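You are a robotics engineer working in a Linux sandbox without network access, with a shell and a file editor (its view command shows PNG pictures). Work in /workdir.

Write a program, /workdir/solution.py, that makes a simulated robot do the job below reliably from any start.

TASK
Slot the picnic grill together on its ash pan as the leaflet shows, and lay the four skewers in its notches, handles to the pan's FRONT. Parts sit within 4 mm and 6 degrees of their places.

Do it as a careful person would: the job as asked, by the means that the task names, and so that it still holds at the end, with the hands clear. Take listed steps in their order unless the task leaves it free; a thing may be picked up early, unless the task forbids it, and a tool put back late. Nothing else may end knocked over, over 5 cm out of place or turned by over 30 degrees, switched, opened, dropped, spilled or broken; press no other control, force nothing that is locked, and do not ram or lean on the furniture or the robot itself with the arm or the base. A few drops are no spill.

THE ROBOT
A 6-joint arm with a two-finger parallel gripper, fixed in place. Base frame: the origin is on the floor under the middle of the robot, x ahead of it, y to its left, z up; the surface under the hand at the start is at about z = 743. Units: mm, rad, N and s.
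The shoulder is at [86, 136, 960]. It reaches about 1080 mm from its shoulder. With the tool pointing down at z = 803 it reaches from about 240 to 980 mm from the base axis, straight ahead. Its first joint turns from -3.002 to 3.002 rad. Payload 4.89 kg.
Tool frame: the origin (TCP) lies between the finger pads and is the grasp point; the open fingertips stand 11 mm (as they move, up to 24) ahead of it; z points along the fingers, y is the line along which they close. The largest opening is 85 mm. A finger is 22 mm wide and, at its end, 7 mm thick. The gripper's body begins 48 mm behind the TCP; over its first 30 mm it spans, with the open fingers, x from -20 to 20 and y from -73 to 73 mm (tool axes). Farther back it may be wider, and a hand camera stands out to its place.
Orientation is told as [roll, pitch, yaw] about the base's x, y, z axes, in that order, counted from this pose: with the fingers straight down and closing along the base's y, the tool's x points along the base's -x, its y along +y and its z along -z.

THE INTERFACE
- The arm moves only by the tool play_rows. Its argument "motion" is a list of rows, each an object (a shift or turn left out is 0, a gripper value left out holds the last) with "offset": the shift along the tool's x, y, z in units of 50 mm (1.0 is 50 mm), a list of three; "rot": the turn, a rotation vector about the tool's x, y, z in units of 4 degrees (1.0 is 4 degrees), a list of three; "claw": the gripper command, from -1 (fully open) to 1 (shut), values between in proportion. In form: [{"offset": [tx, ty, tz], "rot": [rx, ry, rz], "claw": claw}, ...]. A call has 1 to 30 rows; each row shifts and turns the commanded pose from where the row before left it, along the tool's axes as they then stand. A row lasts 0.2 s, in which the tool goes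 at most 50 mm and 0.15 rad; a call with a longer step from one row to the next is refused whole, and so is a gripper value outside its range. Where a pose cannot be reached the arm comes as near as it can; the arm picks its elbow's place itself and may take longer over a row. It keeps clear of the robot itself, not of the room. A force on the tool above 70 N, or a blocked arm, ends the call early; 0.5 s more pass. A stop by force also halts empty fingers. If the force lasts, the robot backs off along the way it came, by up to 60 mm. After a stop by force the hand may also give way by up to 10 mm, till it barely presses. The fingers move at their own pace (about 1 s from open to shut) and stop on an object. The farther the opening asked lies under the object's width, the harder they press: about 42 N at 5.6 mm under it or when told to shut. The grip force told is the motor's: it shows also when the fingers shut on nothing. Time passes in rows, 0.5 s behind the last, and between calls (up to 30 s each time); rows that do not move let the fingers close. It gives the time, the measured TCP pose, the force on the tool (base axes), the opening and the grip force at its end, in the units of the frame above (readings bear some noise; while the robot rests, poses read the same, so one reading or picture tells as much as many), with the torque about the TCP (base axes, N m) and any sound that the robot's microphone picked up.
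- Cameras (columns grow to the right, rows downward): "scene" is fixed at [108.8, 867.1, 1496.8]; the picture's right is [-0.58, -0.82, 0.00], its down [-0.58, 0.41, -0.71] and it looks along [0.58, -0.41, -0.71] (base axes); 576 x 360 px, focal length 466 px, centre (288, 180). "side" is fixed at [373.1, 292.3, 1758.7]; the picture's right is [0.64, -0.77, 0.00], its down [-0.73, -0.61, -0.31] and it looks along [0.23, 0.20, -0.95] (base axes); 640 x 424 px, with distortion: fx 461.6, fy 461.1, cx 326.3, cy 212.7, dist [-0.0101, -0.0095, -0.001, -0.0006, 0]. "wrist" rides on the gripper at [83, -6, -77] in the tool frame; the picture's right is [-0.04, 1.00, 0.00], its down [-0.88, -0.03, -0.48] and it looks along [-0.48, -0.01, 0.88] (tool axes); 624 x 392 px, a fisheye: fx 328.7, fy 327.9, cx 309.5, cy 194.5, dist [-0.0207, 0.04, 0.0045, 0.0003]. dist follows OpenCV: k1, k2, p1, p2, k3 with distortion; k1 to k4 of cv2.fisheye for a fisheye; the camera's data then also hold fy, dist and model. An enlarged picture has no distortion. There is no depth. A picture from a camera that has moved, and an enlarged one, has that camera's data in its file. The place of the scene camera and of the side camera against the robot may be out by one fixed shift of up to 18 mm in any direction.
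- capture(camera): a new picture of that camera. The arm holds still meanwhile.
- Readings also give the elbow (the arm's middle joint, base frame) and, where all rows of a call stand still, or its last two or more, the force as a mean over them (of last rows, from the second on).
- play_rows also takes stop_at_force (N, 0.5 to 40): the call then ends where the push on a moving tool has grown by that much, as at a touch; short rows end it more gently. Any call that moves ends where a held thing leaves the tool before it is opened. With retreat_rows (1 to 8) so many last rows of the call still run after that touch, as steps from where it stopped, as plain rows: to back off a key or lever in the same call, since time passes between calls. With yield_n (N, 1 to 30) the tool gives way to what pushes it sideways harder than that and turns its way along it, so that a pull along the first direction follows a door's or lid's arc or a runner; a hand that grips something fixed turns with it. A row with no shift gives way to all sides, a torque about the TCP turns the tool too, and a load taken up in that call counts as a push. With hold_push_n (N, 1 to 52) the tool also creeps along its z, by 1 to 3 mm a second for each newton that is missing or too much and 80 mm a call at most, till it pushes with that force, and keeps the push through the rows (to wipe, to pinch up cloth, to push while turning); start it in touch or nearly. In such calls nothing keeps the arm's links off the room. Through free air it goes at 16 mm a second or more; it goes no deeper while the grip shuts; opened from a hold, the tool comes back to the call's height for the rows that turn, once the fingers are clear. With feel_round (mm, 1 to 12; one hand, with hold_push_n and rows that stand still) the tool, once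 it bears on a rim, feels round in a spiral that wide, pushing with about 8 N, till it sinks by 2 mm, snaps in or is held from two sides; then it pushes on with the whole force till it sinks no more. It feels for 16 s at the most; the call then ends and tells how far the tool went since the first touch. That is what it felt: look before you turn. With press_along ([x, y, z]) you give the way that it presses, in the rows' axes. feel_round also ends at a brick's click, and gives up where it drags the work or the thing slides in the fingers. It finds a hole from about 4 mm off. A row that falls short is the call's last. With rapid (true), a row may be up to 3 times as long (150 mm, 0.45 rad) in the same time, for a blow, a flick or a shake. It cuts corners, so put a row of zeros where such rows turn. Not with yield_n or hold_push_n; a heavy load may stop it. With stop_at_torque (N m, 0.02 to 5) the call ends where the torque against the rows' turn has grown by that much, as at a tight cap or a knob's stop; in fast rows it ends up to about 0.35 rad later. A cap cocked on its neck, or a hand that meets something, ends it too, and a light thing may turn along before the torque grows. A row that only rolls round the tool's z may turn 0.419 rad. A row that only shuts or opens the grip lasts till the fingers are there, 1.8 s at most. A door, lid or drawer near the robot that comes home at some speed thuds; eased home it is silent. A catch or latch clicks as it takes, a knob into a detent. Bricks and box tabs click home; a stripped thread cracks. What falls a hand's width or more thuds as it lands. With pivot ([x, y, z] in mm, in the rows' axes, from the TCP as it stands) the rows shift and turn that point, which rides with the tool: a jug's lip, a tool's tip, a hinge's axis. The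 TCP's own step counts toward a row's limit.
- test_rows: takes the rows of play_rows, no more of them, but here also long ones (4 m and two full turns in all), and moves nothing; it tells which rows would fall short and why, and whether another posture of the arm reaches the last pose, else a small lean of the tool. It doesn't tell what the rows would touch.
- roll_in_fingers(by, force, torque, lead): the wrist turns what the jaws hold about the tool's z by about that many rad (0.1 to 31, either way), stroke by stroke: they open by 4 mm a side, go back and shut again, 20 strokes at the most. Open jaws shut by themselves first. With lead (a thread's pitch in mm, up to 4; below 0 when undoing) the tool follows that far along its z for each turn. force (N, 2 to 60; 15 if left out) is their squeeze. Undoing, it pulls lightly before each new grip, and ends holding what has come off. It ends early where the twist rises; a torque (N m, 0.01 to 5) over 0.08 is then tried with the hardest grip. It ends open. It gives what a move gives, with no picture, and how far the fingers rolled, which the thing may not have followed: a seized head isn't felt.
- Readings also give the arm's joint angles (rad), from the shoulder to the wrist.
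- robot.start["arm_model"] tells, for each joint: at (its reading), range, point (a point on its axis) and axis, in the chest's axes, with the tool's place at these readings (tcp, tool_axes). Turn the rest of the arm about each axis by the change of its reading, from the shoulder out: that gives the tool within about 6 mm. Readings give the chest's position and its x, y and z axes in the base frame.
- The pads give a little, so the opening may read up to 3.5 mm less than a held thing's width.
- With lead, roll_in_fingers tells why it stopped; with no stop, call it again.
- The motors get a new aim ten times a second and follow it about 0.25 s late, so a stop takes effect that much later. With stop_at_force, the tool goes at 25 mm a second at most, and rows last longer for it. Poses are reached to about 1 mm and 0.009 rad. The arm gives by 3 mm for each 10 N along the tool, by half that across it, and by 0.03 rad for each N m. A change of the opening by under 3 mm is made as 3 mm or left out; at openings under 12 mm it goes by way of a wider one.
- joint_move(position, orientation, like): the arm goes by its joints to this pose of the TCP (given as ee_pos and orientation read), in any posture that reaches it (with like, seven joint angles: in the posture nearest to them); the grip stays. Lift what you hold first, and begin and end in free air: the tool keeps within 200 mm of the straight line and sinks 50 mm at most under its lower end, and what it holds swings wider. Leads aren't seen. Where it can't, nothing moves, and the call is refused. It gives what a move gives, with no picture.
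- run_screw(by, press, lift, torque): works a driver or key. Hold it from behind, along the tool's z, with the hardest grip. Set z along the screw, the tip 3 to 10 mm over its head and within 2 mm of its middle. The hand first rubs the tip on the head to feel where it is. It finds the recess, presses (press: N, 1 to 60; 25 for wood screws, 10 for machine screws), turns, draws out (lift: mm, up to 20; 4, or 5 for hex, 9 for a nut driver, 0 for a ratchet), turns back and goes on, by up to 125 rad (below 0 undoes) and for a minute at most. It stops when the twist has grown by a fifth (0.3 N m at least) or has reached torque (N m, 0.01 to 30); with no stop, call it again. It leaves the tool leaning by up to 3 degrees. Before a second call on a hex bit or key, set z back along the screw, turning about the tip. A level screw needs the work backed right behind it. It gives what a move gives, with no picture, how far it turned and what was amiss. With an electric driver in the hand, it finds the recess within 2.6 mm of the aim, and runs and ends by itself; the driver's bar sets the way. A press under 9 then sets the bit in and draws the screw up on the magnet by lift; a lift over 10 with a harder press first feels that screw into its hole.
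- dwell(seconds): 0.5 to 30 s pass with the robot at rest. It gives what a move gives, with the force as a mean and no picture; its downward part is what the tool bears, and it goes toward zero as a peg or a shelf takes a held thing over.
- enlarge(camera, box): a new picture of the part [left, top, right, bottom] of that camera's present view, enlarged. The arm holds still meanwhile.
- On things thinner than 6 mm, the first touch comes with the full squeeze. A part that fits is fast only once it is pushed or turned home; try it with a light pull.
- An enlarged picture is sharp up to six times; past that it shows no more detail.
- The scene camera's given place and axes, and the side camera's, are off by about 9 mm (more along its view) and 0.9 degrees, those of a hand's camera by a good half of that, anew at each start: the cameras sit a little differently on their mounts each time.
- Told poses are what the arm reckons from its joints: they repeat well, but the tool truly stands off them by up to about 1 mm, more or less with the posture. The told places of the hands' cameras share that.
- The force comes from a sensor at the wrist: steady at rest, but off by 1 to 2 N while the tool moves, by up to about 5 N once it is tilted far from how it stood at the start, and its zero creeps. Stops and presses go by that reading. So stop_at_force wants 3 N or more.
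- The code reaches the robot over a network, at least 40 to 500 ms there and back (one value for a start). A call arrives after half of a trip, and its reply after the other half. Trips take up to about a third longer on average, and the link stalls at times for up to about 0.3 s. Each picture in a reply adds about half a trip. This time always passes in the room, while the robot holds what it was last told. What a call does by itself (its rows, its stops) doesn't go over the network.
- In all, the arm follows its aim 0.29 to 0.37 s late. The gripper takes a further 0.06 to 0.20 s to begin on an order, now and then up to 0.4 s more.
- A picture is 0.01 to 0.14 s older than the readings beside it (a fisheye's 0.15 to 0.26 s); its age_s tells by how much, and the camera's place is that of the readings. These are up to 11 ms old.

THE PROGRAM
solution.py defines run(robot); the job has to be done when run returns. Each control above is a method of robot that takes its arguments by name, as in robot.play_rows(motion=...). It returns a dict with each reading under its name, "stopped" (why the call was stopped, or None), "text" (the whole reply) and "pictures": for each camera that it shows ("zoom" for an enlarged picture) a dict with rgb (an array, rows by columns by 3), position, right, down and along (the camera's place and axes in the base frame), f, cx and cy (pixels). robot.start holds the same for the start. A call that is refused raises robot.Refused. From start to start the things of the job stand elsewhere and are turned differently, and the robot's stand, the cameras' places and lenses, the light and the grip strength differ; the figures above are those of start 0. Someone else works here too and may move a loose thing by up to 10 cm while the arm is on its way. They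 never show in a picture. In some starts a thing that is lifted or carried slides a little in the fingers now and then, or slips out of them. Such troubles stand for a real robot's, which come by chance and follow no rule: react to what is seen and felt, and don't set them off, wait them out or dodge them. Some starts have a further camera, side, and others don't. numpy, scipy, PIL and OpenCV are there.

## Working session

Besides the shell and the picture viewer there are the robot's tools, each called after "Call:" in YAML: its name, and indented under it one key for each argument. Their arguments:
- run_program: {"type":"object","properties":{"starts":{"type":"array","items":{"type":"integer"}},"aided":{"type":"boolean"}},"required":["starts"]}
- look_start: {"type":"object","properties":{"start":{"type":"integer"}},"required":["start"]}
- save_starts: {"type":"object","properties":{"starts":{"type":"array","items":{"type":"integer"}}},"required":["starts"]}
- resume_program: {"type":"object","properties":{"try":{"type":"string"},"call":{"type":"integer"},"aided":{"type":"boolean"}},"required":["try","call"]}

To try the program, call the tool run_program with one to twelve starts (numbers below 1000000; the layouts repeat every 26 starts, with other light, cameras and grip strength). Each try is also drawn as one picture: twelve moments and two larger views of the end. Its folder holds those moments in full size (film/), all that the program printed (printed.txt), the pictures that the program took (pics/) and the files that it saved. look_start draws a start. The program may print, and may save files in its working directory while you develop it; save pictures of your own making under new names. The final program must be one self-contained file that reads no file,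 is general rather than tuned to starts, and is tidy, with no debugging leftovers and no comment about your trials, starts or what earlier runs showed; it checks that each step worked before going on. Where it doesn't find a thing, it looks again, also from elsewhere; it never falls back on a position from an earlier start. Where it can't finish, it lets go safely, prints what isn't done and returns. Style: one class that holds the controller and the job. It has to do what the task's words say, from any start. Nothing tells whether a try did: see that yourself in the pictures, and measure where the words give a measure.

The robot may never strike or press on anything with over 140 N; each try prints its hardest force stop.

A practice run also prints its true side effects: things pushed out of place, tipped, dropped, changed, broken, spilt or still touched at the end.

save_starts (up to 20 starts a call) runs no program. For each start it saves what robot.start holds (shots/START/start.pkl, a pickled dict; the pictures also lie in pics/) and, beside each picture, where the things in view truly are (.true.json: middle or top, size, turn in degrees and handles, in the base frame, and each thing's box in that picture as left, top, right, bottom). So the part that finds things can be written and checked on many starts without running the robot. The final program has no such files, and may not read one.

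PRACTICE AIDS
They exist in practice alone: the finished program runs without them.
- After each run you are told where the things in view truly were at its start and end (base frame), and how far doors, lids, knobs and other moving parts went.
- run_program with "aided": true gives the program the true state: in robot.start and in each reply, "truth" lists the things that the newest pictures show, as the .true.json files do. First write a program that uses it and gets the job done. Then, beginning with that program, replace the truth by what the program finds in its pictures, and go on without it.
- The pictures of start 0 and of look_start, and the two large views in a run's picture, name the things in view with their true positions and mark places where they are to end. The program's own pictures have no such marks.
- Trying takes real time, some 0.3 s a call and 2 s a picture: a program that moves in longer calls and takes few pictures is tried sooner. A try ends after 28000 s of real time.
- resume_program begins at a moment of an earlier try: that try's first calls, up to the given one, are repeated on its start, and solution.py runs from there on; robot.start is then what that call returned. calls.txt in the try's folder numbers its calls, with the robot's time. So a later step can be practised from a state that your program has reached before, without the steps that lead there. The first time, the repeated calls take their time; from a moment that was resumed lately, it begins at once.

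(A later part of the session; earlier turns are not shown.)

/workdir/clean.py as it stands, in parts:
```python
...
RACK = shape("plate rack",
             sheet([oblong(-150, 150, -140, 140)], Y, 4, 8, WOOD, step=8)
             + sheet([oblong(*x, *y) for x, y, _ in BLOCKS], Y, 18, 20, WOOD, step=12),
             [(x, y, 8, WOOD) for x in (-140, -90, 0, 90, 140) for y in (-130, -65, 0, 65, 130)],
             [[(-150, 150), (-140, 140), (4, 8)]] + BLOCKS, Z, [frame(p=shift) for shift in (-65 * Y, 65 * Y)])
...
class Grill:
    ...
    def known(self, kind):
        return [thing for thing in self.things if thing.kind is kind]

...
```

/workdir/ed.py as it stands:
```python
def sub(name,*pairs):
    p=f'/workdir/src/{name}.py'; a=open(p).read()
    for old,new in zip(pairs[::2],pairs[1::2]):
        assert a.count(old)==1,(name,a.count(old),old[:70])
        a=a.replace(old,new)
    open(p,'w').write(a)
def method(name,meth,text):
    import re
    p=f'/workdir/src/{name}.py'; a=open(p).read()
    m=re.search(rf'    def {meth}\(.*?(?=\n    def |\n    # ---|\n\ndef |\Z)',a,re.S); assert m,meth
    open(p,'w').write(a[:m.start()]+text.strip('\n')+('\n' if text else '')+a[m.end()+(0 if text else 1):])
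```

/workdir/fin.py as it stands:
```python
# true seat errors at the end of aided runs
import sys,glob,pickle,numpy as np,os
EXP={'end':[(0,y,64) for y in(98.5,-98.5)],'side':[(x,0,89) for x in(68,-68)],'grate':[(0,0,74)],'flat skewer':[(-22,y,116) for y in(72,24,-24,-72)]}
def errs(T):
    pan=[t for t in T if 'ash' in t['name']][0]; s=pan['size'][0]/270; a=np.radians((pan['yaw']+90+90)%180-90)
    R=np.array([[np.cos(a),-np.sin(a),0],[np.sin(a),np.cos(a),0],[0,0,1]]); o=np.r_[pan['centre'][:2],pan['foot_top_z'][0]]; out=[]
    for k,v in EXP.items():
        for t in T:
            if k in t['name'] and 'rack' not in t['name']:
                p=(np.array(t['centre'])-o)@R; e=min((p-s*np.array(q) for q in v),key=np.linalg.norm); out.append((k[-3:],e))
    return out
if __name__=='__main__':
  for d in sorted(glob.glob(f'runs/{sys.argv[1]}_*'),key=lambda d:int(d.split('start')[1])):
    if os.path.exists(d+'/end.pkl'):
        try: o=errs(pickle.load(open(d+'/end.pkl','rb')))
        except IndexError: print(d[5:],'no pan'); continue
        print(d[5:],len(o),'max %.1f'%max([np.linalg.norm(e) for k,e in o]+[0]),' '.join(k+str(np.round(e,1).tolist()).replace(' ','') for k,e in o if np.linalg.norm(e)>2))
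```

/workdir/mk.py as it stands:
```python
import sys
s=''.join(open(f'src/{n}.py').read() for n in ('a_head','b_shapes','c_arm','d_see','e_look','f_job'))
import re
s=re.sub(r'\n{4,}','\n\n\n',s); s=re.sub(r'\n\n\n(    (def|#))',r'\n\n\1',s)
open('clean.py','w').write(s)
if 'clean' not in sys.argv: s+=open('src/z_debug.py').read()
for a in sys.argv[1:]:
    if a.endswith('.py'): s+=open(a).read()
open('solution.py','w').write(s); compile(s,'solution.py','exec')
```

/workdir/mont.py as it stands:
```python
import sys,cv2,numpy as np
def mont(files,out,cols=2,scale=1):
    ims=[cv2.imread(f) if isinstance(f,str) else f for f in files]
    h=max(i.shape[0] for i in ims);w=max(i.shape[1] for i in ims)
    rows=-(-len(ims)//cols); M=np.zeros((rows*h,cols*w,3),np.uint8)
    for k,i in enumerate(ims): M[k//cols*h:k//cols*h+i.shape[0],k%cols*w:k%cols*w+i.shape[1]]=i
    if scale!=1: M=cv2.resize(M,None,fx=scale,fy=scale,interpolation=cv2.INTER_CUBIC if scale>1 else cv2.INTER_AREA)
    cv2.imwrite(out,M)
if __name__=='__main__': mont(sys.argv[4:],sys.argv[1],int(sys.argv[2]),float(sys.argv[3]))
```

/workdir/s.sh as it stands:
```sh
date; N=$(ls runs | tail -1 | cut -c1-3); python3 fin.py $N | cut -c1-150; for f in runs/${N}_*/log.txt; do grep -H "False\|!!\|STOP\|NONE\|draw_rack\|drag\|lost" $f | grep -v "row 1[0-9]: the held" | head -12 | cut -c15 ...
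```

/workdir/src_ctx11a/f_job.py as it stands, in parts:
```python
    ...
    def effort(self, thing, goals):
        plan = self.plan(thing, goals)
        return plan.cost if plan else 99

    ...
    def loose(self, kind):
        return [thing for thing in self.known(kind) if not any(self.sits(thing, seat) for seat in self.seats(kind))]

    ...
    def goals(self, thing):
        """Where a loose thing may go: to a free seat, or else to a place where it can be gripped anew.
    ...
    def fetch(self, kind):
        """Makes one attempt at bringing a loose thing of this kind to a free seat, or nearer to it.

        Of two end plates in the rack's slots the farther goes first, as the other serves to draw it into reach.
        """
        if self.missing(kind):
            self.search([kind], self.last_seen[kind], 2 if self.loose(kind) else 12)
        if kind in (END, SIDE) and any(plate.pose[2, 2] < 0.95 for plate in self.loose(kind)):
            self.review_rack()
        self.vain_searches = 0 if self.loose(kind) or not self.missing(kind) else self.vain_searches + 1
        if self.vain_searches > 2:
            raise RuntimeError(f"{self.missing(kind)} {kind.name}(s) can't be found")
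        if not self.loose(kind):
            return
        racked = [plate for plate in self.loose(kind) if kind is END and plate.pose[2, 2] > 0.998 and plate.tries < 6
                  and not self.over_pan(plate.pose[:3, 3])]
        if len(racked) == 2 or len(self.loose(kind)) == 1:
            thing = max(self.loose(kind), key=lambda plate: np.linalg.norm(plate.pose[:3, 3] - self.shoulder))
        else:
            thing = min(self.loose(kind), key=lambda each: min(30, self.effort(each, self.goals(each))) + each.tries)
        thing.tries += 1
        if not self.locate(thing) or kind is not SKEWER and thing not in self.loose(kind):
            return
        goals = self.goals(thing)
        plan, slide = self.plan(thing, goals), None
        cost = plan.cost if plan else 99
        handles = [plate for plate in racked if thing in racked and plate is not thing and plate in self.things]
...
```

```bash
cd /workdir && python3 - <<'E'
import ed
ed.sub('f_job',
'''        Of two end plates in the rack's slots the farther goes first, as the other serves to draw it into reach.
''','''        Of two end plates in the rack's slots the nearer goes first, so that neither is carried over the other.
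        Only where the farther is hard to reach does the nearer stay, to serve for drawing the rack closer.
''',
'''        if len(racked) == 2 or len(self.loose(kind)) == 1:
            thing = max(self.loose(kind), key=lambda plate: np.linalg.norm(plate.pose[:3, 3] - self.shoulder))
''','''        if len(racked) == 2:
            near, far = sorted(racked, key=lambda plate: np.linalg.norm(plate.pose[:3, 3] - self.shoulder))
            thing = far if self.effort(far, self.goals(far)) > 1 else near
''')
E
ls runs/058_start436 | head -20; ls runs/058_start436/film; cat v.py | head -30; cat r.py
```

```text
calls.txt
end.pkl
film
film.png
log.txt
pics
printed.txt
solution.py
v001.pkl
v002.pkl
v003.pkl
v004.pkl
v005.pkl
v006.pkl
v007.pkl
v008.pkl
v009.pkl
v010.pkl
v011.pkl
v012.pkl
00_0s.png
01_24s.png
02_82s.png
03_119s.png
04_185s.png
05_236s.png
06_371s.png
07_469s.png
08_680s.png
09_883s.png
10_1171s.png
11_1247s.png
from r import *
ims=[]
for a in sys.argv[2:]:
    s,n=a.split(':'); run=f'{sys.argv[1]}_start{s}'
    if int(n)<0: n=len(glob.glob(f'runs/{run}/v*.pkl'))+1+int(n)
    g,(v,)=load(run,int(n)); im=draw(g,v,[t for t in g.things if t.kind in (END,SIDE,SKEWER,GRATE)]); cv2.putText(im,f'{s}:{n}',(8,30),0,1,(0,255,255),2); ims.append(im)
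mont(ims,'/workdir/pics/a.png',min(3,len(ims)),0.7 if len(ims)>2 else 1)
# offline restore of a logged view
import pickle,glob,sys,cv2,numpy as np,time
from mont import mont
exec(open('/workdir/clean.py').read())
KINDS={k.name:k for k in (PAN,END,SIDE,GRATE,SKEWER,RACK)}
def raw(run,n): return pickle.load(open(f'/workdir/runs/{run}/v{n:03d}.pkl','rb'))
def load(run,*ns):
    g=Grill.__new__(Grill); views=[]
    for n in ns:
        d=raw(run,n); vars(g).update(d['state']); g.lenses=d['lenses']; g.chance=np.random.default_rng(0); g.last_seen={}; g.fallen=set(); g.tried=getattr(g,'tried',[]); g.bare=getattr(g,'bare',[])
        g.things=[Thing(kind=KINDS[k],pose=p,tries=0,h=h) for k,p,h in d['things']]
        g.held=next((t for t in g.things if t.h),None); g.pan=next(iter(g.known(PAN)),None)
        l=dict(d['lens']); l['rgb']=cv2.imdecode(l['rgb'],1); v=g.develop(l,d['camera']); v.truth=g.truth=d['truth']; views.append(v)
    return g,views
def bgr(v): return np.ascontiguousarray(v.lens['rgb'][...,::-1])
def fm(v,d=1): return "["+" ".join(f"{x:.{d}f}" for x in v)+"]"
def tru(truth,kind): return [t for t in truth if {'skewer':'flat skewer'}.get(kind.name,kind.name) in t['name']]
def terr(g,th):
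    c=g.points(th,th.kind.middle); l=tru(g.truth,th.kind)
    o=f"{th.kind.name[:3]} s{getattr(th,'support',0):.2f} t{np.degrees(np.arccos(np.clip(th.pose[2,2],-1,1))):.0f}"
    if not l: return o
    t=min(l,key=lambda t:np.linalg.norm(c-t['centre'])); per=360 if th.kind in(END,SKEWER) else 180
    dy=(np.degrees(np.arctan2(th.pose[1,0],th.pose[0,0]))-t['yaw']-(90 if th.kind in(PAN,SKEWER,RACK) else 0)+per/2)%per-per/2
    return o+f"/{t['tilt']} e{fm(c-t['centre'])} y{dy:.1f}"
def draw(g,v,things=None):
    im=bgr(v).copy(); im[v.hidden>0]//=2; im[v.hidden>0,0]+=60
    for th in g.things if things is None else things:
        m=g.match(th,v,1.2)
        if not m: continue
        ok=set(m.found[m.close]); uv=pixels(v.lens,at(inv(g.eye(v)),g.points(th,th.kind.edges[m.seen,:3])))
        for i,p in zip(m.seen,uv): cv2.circle(im,tuple((p*8).astype(int).tolist()),9,(0,255,0) if i in ok else (255,0,255),-1,cv2.LINE_AA,3)
    return im
if __name__=='__main__':
    ims=[]
    for n in sys.argv[2:]:
        g,(v,)=load(sys.argv[1],int(n)); ims.append(draw(g,v))
    mont(ims,'/workdir/pics/a.png',min(3,len(ims)),0.75 if len(ims)>2 else 1)
```

```bash
cd /workdir && python3 mk.py && python3 v.py 058 436:36 436:37 436:38 436:39 436:40 436:43 && python3 - <<'E'
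import cv2
a=cv2.imread('pics/a.png'); b=cv2.imread('runs/058_start436/film/05_236s.png'); print(a.shape,b.shape)
E
```

```text
(874, 1310, 3) (400, 640, 3)
```

View /workdir/pics/a.png

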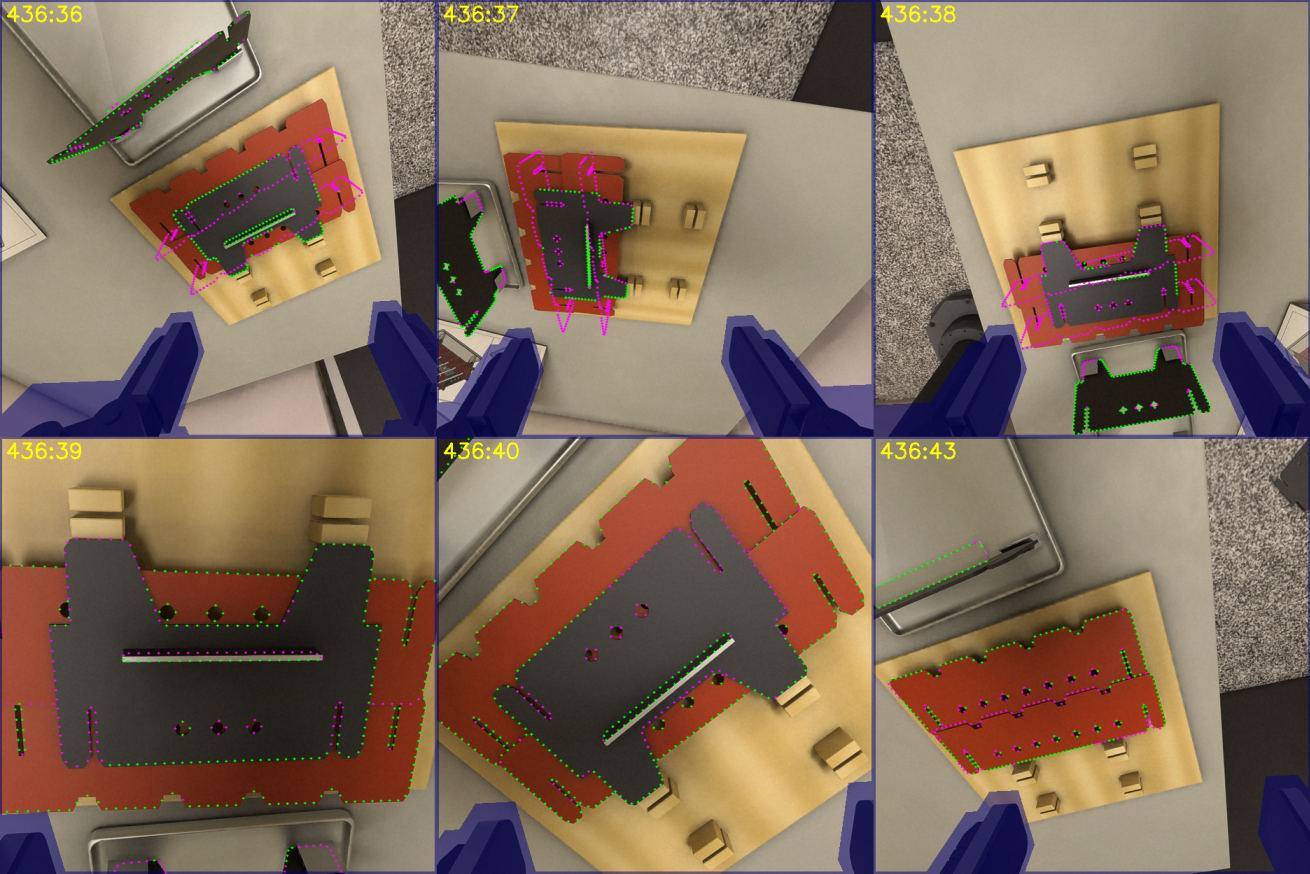

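```bash
cd /workdir && python3 - <<'E'
import ed
ed.sub('f_job',
'''        """Where a lying plate can be slid to, each place with the effort of getting it from there to a goal."""
''','''        """Where a lying plate can be slid to, each place with the effort of getting it from there to a goal.

        It stays clear of the table's front, the more so the higher it lies, since it may slither on.
        """
''',
'''        front = min(other.pose[0, 3] for other in [self.pan] + self.known(RACK)) - 135
''','''        front = min(other.pose[0, 3] for other in [self.pan] + self.known(RACK)) - 135
        front += 1.5 * (pose[2, 3] - self.table)
''')
E
python3 mk.py && awk 'length>120' clean.py
```

```text
(no output)
```

Call:
run_program:
  starts: [436,439,431,442,443,446,456,464]
  aided: true

```text
start 436: the program ran to its end; ended at 875 s after 350 calls; force stops 0; side effects: none; picture: runs/059_start436/film.png
truly, at the start (base frame, mm): steel ash pan middle [622.0, 383.0, 750.0], turned -80.0 degrees; black end plate middle [555.0, 768.0, 801.0], turned 8.0 degrees; red side plate middle [566.0, 659.0, 776.0], turned -167.0 degrees; black end plate middle [564.0, 707.0, 801.0], turned -172.0 degrees; red side plate middle [577.0, 597.0, 776.0], turned -167.0 degrees; fire grate middle [629.0, -8.0, 755.0], turned -174.0 degrees; flat skewer middle [607.0, 191.0, 754.0], turned -84.0 degrees; flat skewer middle [611.0, 155.0, 754.0], turned -84.0 degrees; flat skewer middle [615.0, 119.0, 754.0], turned -84.0 degrees; flat skewer middle [619.0, 83.0, 754.0], turned -84.0 degrees; skewer board middle [620.0, 66.0, 742.0], turned -84.0 degrees
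truly, at the end (base frame, mm): steel ash pan middle [622.0, 383.0, 750.0], turned -80.0 degrees; black end plate middle [605.0, 481.0, 796.0], turned 10.0 degrees; red side plate middle [554.0, 372.0, 821.0], turned -80.0 degrees; black end plate middle [639.0, 286.0, 796.0], turned -170.0 degrees; red side plate middle [689.0, 395.0, 821.0], turned 100.0 degrees; fire grate middle [622.0, 384.0, 806.0], turned -80.0 degrees; flat skewer middle [588.0, 451.0, 849.0], turned -80.0 degrees; flat skewer middle [595.0, 403.0, 849.0], turned -80.0 degrees; flat skewer middle [604.0, 356.0, 849.0], turned -80.0 degrees; flat skewer middle [612.0, 308.0, 849.0], turned -80.0 degrees; picnic grill leaflet middle [923.0, 354.0, 864.0], turned -96.0 degrees; plate rack middle [568.0, 676.0, 748.0], turned -82.0 degrees
The grill is built and the four skewers lie in its notches.

start 439: the program ran to its end; ended at 869 s after 347 calls; force stops 0; side effects: none; picture: runs/059_start439/film.png
truly, at the start (base frame, mm): steel ash pan middle [550.0, 216.0, 758.0], turned -90.0 degrees; black end plate middle [576.0, 631.0, 807.0], turned -11.0 degrees; red side plate middle [553.0, 510.0, 783.0], turned 169.0 degrees; black end plate middle [564.0, 569.0, 807.0], turned -11.0 degrees; red side plate middle [541.0, 448.0, 783.0], turned 169.0 degrees; fire grate middle [572.0, -147.0, 763.0], turned -175.0 degrees; flat skewer middle [543.0, 45.0, 760.0], turned -77.0 degrees; flat skewer middle [558.0, 4.0, 763.0], turned -85.0 degrees; flat skewer middle [561.0, -30.0, 763.0], turned -85.0 degrees; flat skewer middle [564.0, -63.0, 763.0], turned -86.0 degrees; plate rack middle [559.0, 543.0, 756.0], turned -101.0 degrees
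truly, at the end (base frame, mm): steel ash pan middle [549.0, 217.0, 758.0], turned -90.0 degrees; black end plate middle [550.0, 312.0, 802.0], turned 0.0 degrees; red side plate middle [483.0, 217.0, 826.0], turned 90.0 degrees; black end plate middle [548.0, 121.0, 802.0], turned 180.0 degrees; red side plate middle [615.0, 216.0, 826.0], turned 90.0 degrees; fire grate middle [548.0, 218.0, 812.0], turned -90.0 degrees; flat skewer middle [528.0, 241.0, 852.0], turned -91.0 degrees; flat skewer middle [528.0, 287.0, 852.0], turned -91.0 degrees; flat skewer middle [527.0, 148.0, 852.0], turned -90.0 degrees; flat skewer middle [527.0, 194.0, 852.0], turned -91.0 degrees; picnic grill leaflet middle [887.0, 241.0, 873.0], turned -91.0 degrees; plate rack middle [559.0, 543.0, 756.0], turned -101.0 degrees; skewer board middle [566.0, -78.0, 751.0], turned -85.0 degrees
The grill is built and the four skewers lie in its notches.

start 431: the program ran to its end; ended at 1009 s after 404 calls; force stops 0; side effects: none; picture: runs/059_start431/film.png
truly, at the start (base frame, mm): steel ash pan middle [698.0, 257.0, 764.0], turned -96.0 degrees; black end plate middle [676.0, 686.0, 817.0], turned -7.0 degrees; red side plate middle [659.0, 553.0, 791.0], turned 173.0 degrees; black end plate middle [667.0, 618.0, 817.0], turned -7.0 degrees; red side plate middle [650.0, 485.0, 791.0], turned 173.0 degrees; fire grate middle [648.0, -135.0, 770.0], turned 178.0 degrees; flat skewer middle [643.0, 64.0, 770.0], turned -101.0 degrees; flat skewer middle [654.0, 25.0, 770.0], turned -92.0 degrees; flat skewer middle [637.0, -10.0, 770.0], turned -96.0 degrees; flat skewer middle [652.0, -46.0, 770.0], turned -92.0 degrees
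truly, at the end (base frame, mm): steel ash pan middle [698.0, 257.0, 764.0], turned -96.0 degrees; black end plate middle [688.0, 153.0, 812.0], turned 174.0 degrees; red side plate middle [627.0, 264.0, 839.0], turned -96.0 degrees; black end plate middle [708.0, 360.0, 812.0], turned -6.0 degrees; red side plate middle [769.0, 249.0, 839.0], turned 84.0 degrees; fire grate middle [698.0, 257.0, 823.0], turned -96.0 degrees; flat skewer middle [677.0, 285.0, 867.0], turned -96.0 degrees; flat skewer middle [671.0, 234.0, 867.0], turned -96.0 degrees; flat skewer middle [666.0, 184.0, 867.0], turned -96.0 degrees; flat skewer middle [682.0, 334.0, 867.0], turned -96.0 degrees; picnic grill leaflet middle [999.0, 228.0, 877.0], turned -96.0 degrees; plate rack middle [663.0, 588.0, 762.0], turned -97.0 degrees
The grill is built and the four skewers lie in its notches.

start 442: the program ran to its end; ended at 2292 s after 736 calls; force stops 0; side effects: none; picture: runs/059_start442/film.png
truly, at the start (base frame, mm): steel ash pan middle [692.0, 452.0, 762.0], turned -81.0 degrees; black end plate middle [623.0, 859.0, 814.0], turned -173.0 degrees; red side plate middle [612.0, 725.0, 789.0], turned 162.0 degrees; black end plate middle [632.0, 791.0, 814.0], turned -173.0 degrees; red side plate middle [650.0, 654.0, 789.0], turned -173.0 degrees; fire grate middle [700.0, 69.0, 767.0], turned 5.0 degrees; flat skewer middle [637.0, 272.0, 748.0], turned -85.0 degrees; flat skewer middle [687.0, 212.0, 765.0], turned -85.0 degrees; flat skewer middle [690.0, 181.0, 765.0], turned -85.0 degrees; flat skewer middle [693.0, 149.0, 765.0], turned -85.0 degrees
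truly, at the end (base frame, mm): steel ash pan middle [693.0, 452.0, 762.0], turned -81.0 degrees; black end plate middle [677.0, 554.0, 810.0], turned 9.0 degrees; red side plate middle [764.0, 463.0, 836.0], turned -81.0 degrees; black end plate middle [709.0, 350.0, 810.0], turned -171.0 degrees; red side plate middle [623.0, 441.0, 836.0], turned -81.0 degrees; fire grate middle [693.0, 450.0, 820.0], turned 99.0 degrees; flat skewer middle [682.0, 374.0, 864.0], turned -81.0 degrees; flat skewer middle [658.0, 523.0, 864.0], turned -81.0 degrees; flat skewer middle [674.0, 423.0, 864.0], turned -81.0 degrees; flat skewer middle [667.0, 473.0, 864.0], turned -81.0 degrees; picnic grill leaflet middle [986.0, 498.0, 875.0], turned -86.0 degrees; plate rack middle [636.0, 758.0, 760.0], turned -83.0 degrees
truly, parts that move: brown carton front bottom flap turns from 90 (shut) to 0 (open) degrees: 0 at the start, 0 to 0 on the way, 0 at the end; brown carton left bottom flap turns from 90 (shut) to 0 (open) degrees: 0 at the start, 0 to 0 on the way, 0 at the end
The grill is built and the four skewers lie in its notches.

start 443: the program ran to its end; ended at 1052 s after 411 calls; force stops 0; side effects: none; picture: runs/059_start443/film.png
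truly, at the start (base frame, mm): steel ash pan middle [639.0, 414.0, 755.0], turned -84.0 degrees; black end plate middle [584.0, 855.0, 805.0], turned -1.0 degrees; red side plate middle [587.0, 736.0, 780.0], turned 19.0 degrees; black end plate middle [583.0, 791.0, 805.0], turned -1.0 degrees; red side plate middle [581.0, 666.0, 780.0], turned 179.0 degrees; fire grate middle [641.0, 51.0, 761.0], turned -178.0 degrees; flat skewer middle [635.0, 231.0, 762.0], turned -88.0 degrees; flat skewer middle [645.0, 199.0, 762.0], turned -88.0 degrees; flat skewer middle [637.0, 165.0, 762.0], turned -88.0 degrees; flat skewer middle [649.0, 138.0, 762.0], turned -89.0 degrees
truly, at the end (base frame, mm): steel ash pan middle [639.0, 415.0, 755.0], turned -84.0 degrees; black end plate middle [649.0, 318.0, 800.0], turned -174.0 degrees; red side plate middle [573.0, 408.0, 825.0], turned 96.0 degrees; black end plate middle [630.0, 511.0, 800.0], turned 6.0 degrees; red side plate middle [706.0, 422.0, 825.0], turned 95.0 degrees; fire grate middle [638.0, 416.0, 810.0], turned 96.0 degrees; flat skewer middle [616.0, 436.0, 851.0], turned -85.0 degrees; flat skewer middle [611.0, 483.0, 851.0], turned -84.0 degrees; flat skewer middle [625.0, 342.0, 851.0], turned -84.0 degrees; flat skewer middle [620.0, 390.0, 851.0], turned -84.0 degrees; picnic grill leaflet middle [976.0, 489.0, 870.0], turned -96.0 degrees; plate rack middle [581.0, 744.0, 753.0], turned -90.0 degrees; skewer board middle [639.0, 118.0, 749.0], turned -88.0 degrees
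truly, parts that move: brown carton back bottom flap turns from 90 (shut) to 0 (open) degrees: 0 at the start, 0 to 0 on the way, 0 at the end
The grill is built and the four skewers lie in its notches.

start 446: the program ran to its end; ended at 2533 s after 750 calls; force stops 0; side effects: none; picture: runs/059_start446/film.png
truly, at the start (base frame, mm): steel ash pan middle [659.0, 313.0, 751.0], turned -101.0 degrees; black end plate middle [705.0, 727.0, 805.0], turned -5.0 degrees; red side plate middle [692.0, 593.0, 778.0], turned 175.0 degrees; black end plate middle [698.0, 659.0, 805.0], turned -5.0 degrees; red side plate middle [685.0, 524.0, 778.0], turned 175.0 degrees; fire grate middle [648.0, -62.0, 757.0], turned -4.0 degrees; flat skewer middle [662.0, 117.0, 755.0], turned -94.0 degrees; flat skewer middle [660.0, 85.0, 755.0], turned -94.0 degrees; flat skewer middle [682.0, 65.0, 755.0], turned 86.0 degrees; flat skewer middle [655.0, 19.0, 755.0], turned -94.0 degrees; skewer board middle [654.0, 4.0, 743.0], turned -94.0 degrees
truly, at the end (base frame, mm): steel ash pan middle [659.0, 313.0, 751.0], turned -101.0 degrees; black end plate middle [638.0, 211.0, 800.0], turned 169.0 degrees; red side plate middle [588.0, 328.0, 826.0], turned -101.0 degrees; black end plate middle [680.0, 416.0, 800.0], turned -11.0 degrees; red side plate middle [730.0, 299.0, 826.0], turned 78.0 degrees; fire grate middle [659.0, 314.0, 810.0], turned -101.0 degrees; flat skewer middle [651.0, 393.0, 855.0], turned -101.0 degrees; flat skewer middle [641.0, 344.0, 855.0], turned -101.0 degrees; flat skewer middle [632.0, 293.0, 855.0], turned -101.0 degrees; flat skewer middle [621.0, 243.0, 855.0], turned -102.0 degrees; plate rack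 middle [695.0, 630.0, 749.0], turned -95.0 degrees; picnic grill leaflet middle [1014.0, 263.0, 864.0], turned -91.0 degrees
The grill is built and the four skewers lie in its notches.

start 456: the program ran to its end; ended at 1006 s after 414 calls; force stops 0; side effects: none; picture: runs/059_start456/film.png
truly, at the start (base frame, mm): steel ash pan middle [696.0, 329.0, 760.0], turned -82.0 degrees; black end plate middle [741.0, 751.0, 812.0], turned -14.0 degrees; red side plate middle [710.0, 624.0, 786.0], turned 166.0 degrees; black end plate middle [725.0, 686.0, 812.0], turned -14.0 degrees; red side plate middle [695.0, 559.0, 786.0], turned 166.0 degrees; fire grate middle [696.0, -40.0, 765.0], turned -180.0 degrees; flat skewer middle [695.0, 142.0, 764.0], turned -90.0 degrees; flat skewer middle [695.0, 109.0, 764.0], turned -90.0 degrees; flat skewer middle [708.0, 80.0, 764.0], turned -88.0 degrees; flat skewer middle [710.0, 44.0, 764.0], turned -91.0 degrees; skewer board middle [696.0, 28.0, 752.0], turned -90.0 degrees
truly, at the end (base frame, mm): steel ash pan middle [694.0, 323.0, 760.0], turned -82.0 degrees; black end plate middle [681.0, 423.0, 807.0], turned 8.0 degrees; red side plate middle [625.0, 314.0, 833.0], turned 98.0 degrees; black end plate middle [708.0, 222.0, 807.0], turned -172.0 degrees; red side plate middle [763.0, 332.0, 833.0], turned 98.0 degrees; fire grate middle [694.0, 324.0, 817.0], turned -82.0 degrees; flat skewer middle [682.0, 247.0, 860.0], turned -82.0 degrees; flat skewer middle [669.0, 344.0, 860.0], turned -82.0 degrees; flat skewer middle [675.0, 296.0, 860.0], turned -82.0 degrees; flat skewer middle [662.0, 394.0, 860.0], turned -82.0 degrees; plate rack middle [711.0, 633.0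, 758.0], turned -103.0 degrees; picnic grill leaflet middle [1034.0, 363.0, 874.0], turned -102.0 degrees; skewer board middle [696.0, 28.0, 752.0], turned -90.0 degrees
The grill is built and the four skewers lie in its notches.

start 464: the program ran to its end; ended at 1244 s after 452 calls; force stops 0; side effects: none; picture: runs/059_start464/film.png
truly, at the start (base frame, mm): steel ash pan middle [591.0, 312.0, 764.0], turned -91.0 degrees; black end plate middle [637.0, 709.0, 817.0], turned -6.0 degrees; red side plate middle [624.0, 579.0, 791.0], turned -6.0 degrees; black end plate middle [630.0, 643.0, 817.0], turned -6.0 degrees; red side plate middle [617.0, 513.0, 791.0], turned 174.0 degrees; fire grate middle [563.0, -46.0, 771.0], turned -4.0 degrees; flat skewer middle [576.0, 129.0, 770.0], turned -94.0 degrees; flat skewer middle [574.0, 97.0, 770.0], turned -94.0 degrees; flat skewer middle [571.0, 65.0, 770.0], turned -94.0 degrees; flat skewer middle [569.0, 34.0, 770.0], turned -94.0 degrees; skewer board middle [568.0, 19.0, 758.0], turned -94.0 degrees
truly, at the end (base frame, mm): steel ash pan middle [591.0, 312.0, 764.0], turned -91.0 degrees; black end plate middle [592.0, 413.0, 812.0], turned -1.0 degrees; red side plate middle [521.0, 313.0, 837.0], turned 89.0 degrees; black end plate middle [589.0, 211.0, 812.0], turned 179.0 degrees; red side plate middle [661.0, 311.0, 837.0], turned 89.0 degrees; fire grate middle [591.0, 313.0, 822.0], turned -91.0 degrees; flat skewer middle [568.0, 238.0, 865.0], turned -91.0 degrees; flat skewer middle [567.0, 287.0, 865.0], turned -91.0 degrees; flat skewer middle [568.0, 336.0, 865.0], turned -91.0 degrees; flat skewer middle [569.0, 386.0, 865.0], turned -91.0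 degrees; plate rack middle [627.0, 614.0, 763.0], turned -96.0 degrees; picnic grill leaflet middle [923.0, 276.0, 878.0], turned -91.0 degrees
The grill is built and the four skewers lie in its notches.
```

```bash
cd /workdir && sh s.sh; grep -h "check_grip" runs/059_*/log.txt | grep " end " | cut -c1-120
```

```text
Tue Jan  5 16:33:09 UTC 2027
059_start431 9 max 1.4 
059_start436 9 max 1.2 
059_start439 9 max 1.5 
059_start442 9 max 2.1 ate[-0.3,-2.0,-0.6]
059_start443 9 max 1.5 
059_start446 9 max 1.7 
059_start456 9 max 1.2 
059_start464 9 max 1.3 
431/log.txt:169#70 travel STOP [-18 479 23] F[0.6 0.1 0.3] 
431/log.txt:169#70 put False left[-17.7 479.4 93.4] F[0.6 0.1 0.3] held False 
442/log.txt:806#286 !! ['stopped in row 7: the held thing left the tool; the commanded pose is now the measured one'] [703.6, 44.2, 777.
442/log.txt:1808#527 !! ['stopped in row 1: the held thing left the tool; the commanded pose is now the measured one'] [698.7, 40.5, 776
442/log.txt:1900#567 take skewer False cost 1.3 G[-89 0 19] z[0.00 0.00 -1.00] lean -0.00 to -0.00 goal 0.00 open 28 spare 303 off[0.0 3
442/log.txt:1956#592 !! ['stopped in row 9: the held thing left the tool; the commanded pose is now the measured one'] [539.4, 300.2, 78
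442/log.txt:1956#592 lift False F[1.0 0.1 -0.4] 
6t442/log.txt:1813#531 ease_out v68 head -41 turned -0.4 gra s0.82 t1/0 e[0.6 0.9 0.7] y0.1[700.0 49.3 780.1] w4.1{'grate': ([699.0, 48.0], 5.0), 'board': ([692.0, 126.0], -90.0)} 
443/log.txt:200#80 draw_rack None 
443/log.txt:292#114 draw_rack None 
446/log.txt:1887#511 !! ['stopped in row 7: the held thing left the tool; the commanded pose is now the measured one'] [640.2, -101.4, 7
446/log.txt:2011#555 take skewer False cost 1.1 G[-91 -6 12] z[0.00 0.46 -0.89] lean -0.79 to -0.79 goal 0.00 open 29 spare 286 off[-0.2
446/log.txt:2442#714 confirm v107 False ske s0.16 t45/2 e[-4.8 10.3 10.3] y-26.4  
6t446/log.txt:1891#514 ease_out v62 head -18 turned 0.1 gra s0.84 t2/0 e[-0.2 0.8 1.1] y-0.4[642.7 -91.1 768.9] w4.5{'grate': ([647.0, -93.0], -4.0), 'board': ([655.0, -17.0], -98.0)} 
456/log.txt:134#55 plan NONE 1 end s0.74 t1/1 e[-0.6 0.7 0.4] y0.5 
456/log.txt:195#81 draw_rack None 
456/log.txt:280#115 draw_rack None 
456/log.txt:291#119 grill_stands v42 False 
464/log.txt:850#289 !! ['stopped in row 4: the held thing left the tool; the commanded pose is now the measured one'] [560.5, -83.1, 780
464/log.txt:924#319 confirm v60 False ske s0.22 t0/0 e[-1.4 -13.0 0.7] y0.9  
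2t464/log.txt:855#293 ease_out v54 head -8 turned 1.2 gra s0.84 t2/0 e[-0.2 1.6 1.6] y-0.5[563.4 -73.3 784.8] w4.0{'grate': ([563.0, -75.0], -2.0), 'board': ([566.0, 0.0], -95.0)} 
302#115 check_grip v38 end s0.81 t1/1 e[0.9 -0.5 -0.2] y0.2 G[-1.0 0.0 100.8] z[0.34 0.00 -0.94] 
402#156 check_grip v47 end s0.85 t0/0 e[0.6 0.1 -0.2] y0.2 G[0.3 0.0 119.0] z[0.00 0.00 -1.00] 
192#74 check_grip v28 end s0.85 t1/1 e[0.6 0.4 0.1] y-0.4 G[0.7 0.0 97.4] z[-0.17 0.00 -0.99] 
281#110 check_grip v34 end s0.74 t14/14 e[0.7 -0.2 -0.5] y0.2 G[0.4 0.0 92.8] z[0.18 0.00 -0.98] 
205#77 check_grip v28 end s0.87 t0/0 e[0.6 0.4 -0.7] y-0.2 G[-0.2 0.0 88.6] z[0.00 0.00 -1.00] 
292#117 check_grip v34 end s0.75 t0/0 e[0.1 0.9 -1.0] y0.4 G[0.1 0.0 87.4] z[0.00 0.00 -1.00] 
180#74 check_grip v28 end s0.79 t0/0 e[-0.7 1.0 -0.5] y0.2 G[7.9 0.0 106.2] z[-0.35 0.00 -0.94] 
265#111 check_grip v34 end s0.74 t14/14 e[-0.1 0.0 -0.8] y-0.4 G[19.3 0.0 111.9] z[-0.66 0.00 -0.75] 
353#145 check_grip v40 end s0.74 t0/0 e[-0.1 0.7 -1.5] y0.2 G[0.7 0.0 100.5] z[-0.00 0.00 -1.00] 
382#143 check_grip v46 end s0.84 t0/0 e[0.1 -1.2 0.1] y-0.5 G[-19.9 0.0 110.0] z[0.51 0.00 -0.86] 
471#181 check_grip v52 end s0.82 t0/0 e[0.4 -0.3 0.5] y0.1 G[0.3 0.0 90.4] z[0.35 0.00 -0.94] 
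211#80 check_grip v28 end s0.77 t2/2 e[0.7 -0.7 0.0] y0.1 G[0.3 0.0 120.1] z[0.49 0.00 -0.87] 
294#117 check_grip v34 end s0.83 t14/15 e[1.3 -1.8 -0.8] y-0.3 G[-0.6 0.0 99.7] z[0.35 0.00 -0.94] 
364#148 check_grip v48 end s0.68 t0/0 e[-0.2 0.0 0.9] y-0.4 G[-19.7 0.0 110.5] z[0.66 0.00 -0.75] 
467#186 check_grip v54 end s0.82 t0/0 e[-0.3 0.2 0.7] y-0.5 G[1.0 0.0 95.6] z[0.35 0.00 -0.94] 
187#76 check_grip v28 end s0.79 t1/1 e[-0.2 -0.8 -0.5] y0.2 G[-1.0 0.0 94.8] z[0.00 0.00 -1.00] 
267#112 check_grip v34 end s0.78 t14/14 e[0.1 -0.4 0.3] y0.3 G[-0.2 0.0 95.6] z[0.35 0.00 -0.94] 
```

```bash
cd /workdir && sed -n 1,254p src/d_see.py
```

```text
    # ------------------------------------------------------------------ pictures

    def develop(self, picture, camera="wrist"):
        """Makes a view of a picture: its colours, its edges, and what the gripper hides of it."""
        view = SimpleNamespace(lens=picture, camera=camera, told=camera_frame(picture), distances={})
        view.K = np.array([[picture["f"], 0, picture["cx"]], [0, picture["f"], picture["cy"]], [0, 0, 1]])
        rgb = cv2.GaussianBlur(picture["rgb"].astype(np.float32), (0, 0), 0.9)
        light = rgb.mean(2)
        white = np.percentile(light, 80)
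        if camera not in self.tint:
            self.tint[camera] = hue(rgb[light > np.median(light)])
        r, g, b = np.moveaxis(rgb / self.tint[camera], 2, 0)
        view.colours = np.stack([(r > 1.38 * g + 2) & (r - g > 0.55 * (r - b)),
                                 (light < 0.45 * white) & (r < 1.35 * g + 4),
                                 (light < 0.7 * white) & (r > 1.14 * g) & (r < 1.9 * g),
                                 (r < 1.15 * g + 2) & (b > 0.8 * g - 4),
                                 (light > 0.35 * white) & (r > 1.4 * b) & (g > 1.2 * b)]).astype(np.uint8)
        dx, dy = (cv2.Sobel(rgb, cv2.CV_32F, 1 - k, k, scale=1 / 8) for k in (0, 1))
        view.slopes = np.dstack([(dx * dx).sum(2), (dx * dy).sum(2), (dy * dy).sum(2), light])
        view.grain = max(float(np.sqrt(np.percentile(view.slopes[..., 0] + view.slopes[..., 2], 35))), 1.0)
        view.hidden = np.ones(light.shape, np.uint8)
        view.hidden[3:-3, 3:-3] = 0
        self.paint(view, view.hidden, self.tool, np.array(gripper_boxes(self.width)) + [-1.5, 1.5])
        view.taken = np.zeros_like(view.hidden)
        return view

    def paint(self, view, mask, pose, boxes):
        """Marks in the mask where boxes in this pose lie in the view."""
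        for box in boxes:
            points = at(inv(self.eye(view)) @ pose, corners(box))
            if points[:, 2].min() > 25:
                cv2.fillConvexPoly(mask, cv2.convexHull(pixels(view.lens, points).astype(np.int32)), 1)

    def remainder(self, view):
        """The view with marks on what the known plates may hide (1) and on the edges of the known things (2)."""
        taken = np.zeros_like(view.hidden)
        for plate in self.known(END) + self.known(SIDE):
            self.paint(view, taken, plate.pose, self.scale * plate.kind.boxes)
        for match in self.matches(self.things, [view], 2):
            along = match.thing.kind.edges[match.found, 3:6]
            ends = [at(inv(self.eye(view)), self.points(match.thing, match.local + k * along)) for k in (-5, 5)]
            cv2.polylines(taken, np.stack([pixels(view.lens, end) for end in ends], 1).astype(np.int32), False, 2, 5)
        return SimpleNamespace(**{**vars(view), "taken": taken, "distances": {}})

    def eye(self, view):
        """The true pose of the camera that took a view."""
        return view.told @ self.camera_error[view.camera]

    def distances(self, view, colour):
        """How far each pixel is from an edge of this colour (in each of 8 directions) and from the colour itself."""
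        if colour not in view.distances:
            xx, xy, yy = np.moveaxis(view.slopes[..., :3], 2, 0)
            a, b, c = (cv2.GaussianBlur(m, (0, 0), 2.2) for m in (xx, xy, yy))
            across, strength = 0.5 * np.arctan2(2 * b, a - c), np.sqrt(xx + yy)
            edge = (strength > 3 * view.grain) & (strength ** 2 > 1.25 * (a + c))
            edge &= np.hypot(a - c, 2 * b) > 0.7 * (a + c)
            v, u = np.indices(edge.shape, np.float32)
            for side in (-1, 1):
                beside = u + side * np.cos(across), v + side * np.sin(across)
                edge &= strength >= cv2.remap(strength, *beside, cv2.INTER_LINEAR)
            border = cv2.MORPH_GRADIENT if colour in (RED, BLACK) else cv2.MORPH_DILATE
            edge &= (cv2.morphologyEx(view.colours[colour], border, np.ones((5, 5))) > 0) & (view.taken < 2)
            masks = [edge & (abs(np.sin(across + np.pi / 2 - k * np.pi / 8)) < 0.3) for k in range(8)]
            maps = [cv2.distanceTransform((mask == 0).astype(np.uint8), cv2.DIST_L2, 3)
                    for mask in masks + [view.colours[colour]]]
            maps = np.minimum(np.rint(maps), 254).astype(np.uint8)
            maps[(view.hidden > 0) | (view.taken > 0) & (maps > 3)] = 255
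            v, u = np.nonzero(edge & (view.hidden == 0))
            view.distances[colour] = maps, np.stack([u, v, across[v, u]], 1)
        return view.distances[colour]

    # ------------------------------------------------------------------ fitting shapes to pictures

    def points(self, thing, local=None):
        """Where points of a thing's drawing, or else its corners, lie in the base frame."""
        return at(thing.pose, self.scale * np.asarray(thing.kind.corners if local is None else local, float))

    def covered(self, points, eye, things):
        """Which points lie behind one of these things, as seen from the eye."""
        covered = np.zeros(len(points), bool)
        for thing in things:
            back = inv(thing.pose)
            start = at(back, points)
            ray = unit(at(back, eye) - start) + 1e-9
            reach = (self.scale * thing.kind.boxes[:, None] - start[..., None]) / ray[..., None]
            enter, leave = reach.min(3).max(2), reach.max(3).min(2)
            covered |= ((enter < leave) & (enter > 0.15)).any(0)
        return covered

    def match(self, thing, view, reach):
        """Pairs the thing's visible edges with edges of the picture that lie within reach (mm) of them."""
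        edges, eye, R = thing.kind.edges, self.eye(view), thing.pose[:3, :3]
        middle = self.points(thing, edges[:, :3])
        along, outward, half = (edges[:, i:i + 3] @ R.T for i in (3, 6, 9))
        rays = unit(middle - eye[:3, 3])
        normal = np.cross(rays, along)
        seen = np.linalg.norm(normal, axis=1) > 0.3
        seen &= abs((rays * half).sum(1)) >= 0.07 * np.linalg.norm(half, axis=1)
        normal = unit(normal) * np.where((normal * outward).sum(1) > 0, 1, -1)[:, None]
        rim = middle + self.scale * (half * np.sign((half * normal).sum(1))[:, None] + normal * edges[:, 12:13])
        uv, ahead, beside = (pixels(view.lens, at(inv(eye), p)) for p in (rim, rim + along, rim + normal))
        u, v = np.clip(np.rint(uv), 0, np.array(view.hidden.shape[::-1]) - 1).astype(int).T
        seen &= (view.hidden[v, u] == 0) & (at(inv(eye), rim)[:, 2] > 20)
        seen[seen] = ~self.covered(middle[seen], eye[:3, 3], {thing, *self.things})
        edges, rim, uv, t = edges[seen], rim[seen], uv[seen], unit(ahead - uv)[seen]
        if len(rim) < 3:
            return None
        n = t[:, ::-1] * [1, -1]
        n *= np.where((n * (beside[seen] - uv)).sum(1) > 0, 1, -1)[:, None]
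        zoom = view.lens["f"] / np.median(at(inv(eye), rim)[:, 2])
        span = max(2.5, reach * zoom)
        steps = np.arange(-int(span) - 4, int(span) + 5)
        grid = (uv[:, None] + steps[:, None] * n[:, None]).astype(np.float32)
        slopes = sum(cv2.remap(view.slopes, grid + (k * t[:, None]).astype(np.float32), None, cv2.INTER_LINEAR)
                     for k in (-1.5, 0, 1.5)) / 3
        across, lengthwise = ((slopes[..., :3] * np.stack([x ** 2, 2 * x * y, y ** 2], 1)[:, None]).sum(2)
                              for x, y in (n.T, t.T))
        strength = np.sqrt(np.maximum(across, 0))
        u, v = np.moveaxis(np.clip(np.rint(grid), 0, np.array(view.hidden.shape[::-1]) - 1).astype(int), 2, 0)
        own = view.colours[edges[:, 13:14].astype(int), v, u]
        before, after = np.roll(strength, 1, 1), np.roll(strength, -1, 1)
        rise = np.roll(slopes[..., 3], -1, 1) - np.roll(slopes[..., 3], 1, 1)
        good = ((strength >= before) & (strength > after) & (across > 4 * lengthwise)
                & (strength > np.where(edges[:, 13:14] == GREY, 2.2, 4) * view.grain)
                & (np.roll(own, 1, 1) + np.roll(own, 2, 1) + np.roll(own, 3, 1) > 0) & (rise * edges[:, 14:15] >= 0)
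                & (abs(steps) <= span) & (view.hidden[v, u] == 0))
        merit = good * np.sqrt(strength) * (1.5 - np.roll(own, -3, 1) / 2) * np.exp(-(steps / span) ** 2)
        i, j = np.nonzero(good.any(1))[0], merit.argmax(1)[good.any(1)]
        offset = steps[j] + 0.5 * (before - after)[i, j] / (before + after - 2 * strength)[i, j]
        lines = np.c_[n[i], -(n[i] * uv[i]).sum(1) - offset]
        return SimpleNamespace(thing=thing, view=view, local=at(inv(thing.pose), rim[i]) / self.scale,
                               planes=unit(lines @ view.K), seen=np.nonzero(seen)[0], found=np.nonzero(seen)[0][i],
                               close=abs(offset) < max(1.2, 0.9 * zoom))

    def matches(self, things, views, reach):
        return [match for thing in things for view in views if (match := self.match(thing, view, reach))]

    def solve(self, things, matches, slack=None, camera=None, moved=0.0, scatter=0.3):
        """Moves things onto their matched edges. The slack is how far each turn and shift is expected to go.

        With a camera's name, that camera's place is corrected as well; with the hand's, also the kit's scale.
        """
        size = 6 * len(things)
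        loose = {None: [1e-6] * 7, "wrist": [0.012] * 3 + [8] * 3 + [0.1]}.get(camera, [0.02] * 3 + [20] * 3 + [1e-6])
        stiffness = 1 / np.concatenate([slack or SLACK[thing.kind] for thing in things] + [loose]) ** 2
        for _ in range(5 if sum(len(m.local) for m in matches) >= 8 else 0):
            rows, misses = [], []
            for m in matches:
                eye, local = self.eye(m.view), self.scale * m.local
                seen = at(inv(eye) @ m.thing.pose, local)
                normal = m.planes @ eye[:3, :3].T @ m.thing.pose[:3, :3]
                row, first = np.zeros((len(seen), size + 7)), 6 * things.index(m.thing)
                row[:, first:first + 6] = np.c_[np.cross(local - self.scale * m.thing.kind.middle, normal), normal]
                row[:, size:] = np.c_[np.cross(m.planes, seen), -m.planes, (normal * m.local).sum(1)]
                weight = 0.6 / (0.2 + np.linalg.norm(seen, axis=1) / m.view.lens["f"])
                rows.append(row * weight[:, None])
                misses.append((m.planes * seen).sum(1) * weight)
            J, miss = np.vstack(rows), np.concatenate(misses)
            trust = 1 / (1 + (miss / max(scatter, 1.5 * np.median(abs(miss)))) ** 2)
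            step = -np.linalg.solve(J.T * trust @ J + np.diag(stiffness), J.T * trust @ miss + stiffness * moved)
            moved = moved + step
            for thing, part in zip(things, step[:size].reshape(-1, 6)):
                middle = self.scale * thing.kind.middle
                thing.pose = thing.pose @ frame(turn(part[:3]), middle + part[3:] - turn(part[:3]) @ middle)
            if camera:
                self.camera_error[camera] = self.camera_error[camera] @ frame(turn(step[size:-4]), step[-4:-1])
                self.scale += step[-1]
        return moved

    def fit(self, thing, views, reaches=(6, 3, 2, 1.5), slack=None):
        """Fits a thing to the views and gives its support: the share of its visible edges that they show."""
        moved = 0.0
        for reach in (*reaches, None):
            matches = self.matches([thing], views, reach or 1.2)
            if reach:
                moved = self.solve([thing], matches, slack, moved=moved, scatter=reach / 4)
        shown, visible = np.zeros((2, len(thing.kind.edges)))
        for m in matches:
            shown[m.found[m.close]] += 1
            visible[m.seen] += 1
        parts = [thing.kind.edges[:, 13] == colour for colour in range(5)]
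        thing.support = min(shown[part].sum() / max(visible[part].sum() + 15, 0.7 * part.sum())
                            for part in parts if part.mean() > 0.3)
        thing.evidence = shown.sum() - 0.4 * visible.sum()
        return thing.support

    def best_fit(self, thing, poses, views, reaches=(4, 3, 2, 1.5), slack=None):
        """Fits a thing from each of these poses. The first result is kept unless another is clearly better."""
        results = []
        for thing.pose in poses:
            self.fit(thing, views, reaches, slack)
            results.append((thing.evidence - 0.06 * abs(thing.evidence) * bool(results), dict(vars(thing))))
        vars(thing).update(max(results, key=lambda result: result[0])[1])
        return thing.support

    def settle(self, thing, views):
        """Fits a thing, trying also the poses that look nearly like its own."""
        self.best_fit(thing, [thing.pose] + [thing.pose @ move for move in thing.kind.lookalikes], views)
        if thing.kind is SKEWER and thing.pose[2, 2] < 0:
            thing.pose = thing.pose @ SKEWER.twins[1]
        return thing.support

    # ------------------------------------------------------------------ finding things

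    def guesses(self, kind, view, count):
        """Poses in which a thing may rest with one of its edges on an edge of the view."""
        edges, eye, draw = kind.edges[kind.edges[:, 13] == kind.edges[0, 13]], self.eye(view), self.chance
        spots = self.distances(view, int(edges[0, 13]))[1]
        if len(spots) == 0:
            return np.zeros((0, 4, 4))
        u, v, across = draw.choice(spots, count).T
        edge = draw.choice(edges, count)
        astray = draw.random(count) < (0.85 if kind in self.fallen else 0.5)
        tilt = np.zeros((count, 3))
        if kind in (END, SIDE):
            tilt[:, 0] = astray * np.clip(draw.uniform(-2.6, 2.6, count), -np.pi / 2, np.pi / 2)
        elif kind is SKEWER:
            tilt[:, 1] = astray * draw.normal(0, 0.25, count)
        R = turn(tilt)
        if kind in self.fallen:
            R = turn(draw.normal(size=(count, 3)) * FLAT * draw.choice([0, 0.1, 0.25, 0.5, 1], (count, 1))) @ R
        rays = np.c_[u, v, np.ones(count)] @ np.linalg.inv(view.K).T @ eye[:3, :3].T
        plane = np.cross(rays, np.c_[-np.sin(across), np.cos(across), np.zeros(count)] @ eye[:3, :3].T)
        t = np.einsum("nij,nj->ni", R, edge[:, 3:6])
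        a, b = (plane * t)[:, :2].sum(1), plane[:, 1] * t[:, 0] - plane[:, 0] * t[:, 1]
        cosine = -plane[:, 2] * t[:, 2] / (np.hypot(a, b) + 1e-9)
        R = turn(np.outer(np.arctan2(b, a) + draw.choice([-1, 1], count) * np.arccos(np.clip(cosine, -1, 1)), Z)) @ R
        point = self.scale * np.einsum("nij,nj->ni", R, edge[:, :3])
        lowest = self.scale * (R[:, 2] @ np.vstack([corners(box) for box in kind.boxes]).T).min(1)
        rest = np.where(draw.random(count) < 0.25, draw.uniform(0, 120, count), draw.uniform(-2, 18, count))
        height = self.table + (0 if kind is PAN else rest) - lowest + point[:, 2]
        poses = np.tile(np.eye(4), (count, 1, 1))
        poses[:, :3, :3] = R
        poses[:, :3, 3] = eye[:3, 3] + rays * ((height - eye[2, 3]) / rays[:, 2])[:, None] - point
        return poses[(abs(cosine) < 1) & (rays[:, 2] < -0.2)]

    def likeness(self, kind, poses, views, blur):
        """How well the views show a thing in each of these poses, forgiving about blur pixels."""
        if len(poses) > 1000:
            return np.concatenate([self.likeness(kind, poses[i:i + 1000], views, blur)
                                   for i in range(0, len(poses), 1000)])
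        edges = kind.edges[::max(1, len(kind.edges) // 70)]
        local = np.c_[self.scale * np.vstack([edges[:, :3], kind.faces[:, :3]]), np.ones(len(edges) + len(kind.faces))]
        colours = np.r_[edges[:, 13], kind.faces[:, 3]].astype(int)
        worth = np.r_[1 / (1 + (np.arange(255) / blur) ** 2), 0.35].astype(np.float32)
        total = np.zeros(len(poses))
        for view in views:
            M = (view.K @ inv(self.eye(view))[:3] @ poses).astype(np.float32)
            p, t = M @ local.T.astype(np.float32), M[:, :, :3] @ edges[:, 3:6].T.astype(np.float32)
            u, v = (p[:, k] / np.maximum(p[:, 2], 1) for k in (0, 1))
            layer = np.full(u.shape, 8)
            heading = np.arctan2(t[:, 1] - v[:, :len(edges)] * t[:, 2], t[:, 0] - u[:, :len(edges)] * t[:, 2])
```

```bash
cd /workdir && python3 mk.py clean && cp solution.py final_v3.py && cp -r src src_ctx11b && wc -l solution.py && grep -n "truth\|open(\|pickle\|log(\"" solution.py; md5sum solution.py; df -h . | tail -1
```

```text
1523 solution.py
4d034f99491eb016f1f3f34bd0f0151e  solution.py
/dev/vda        252G   25G   57G  30% /
```

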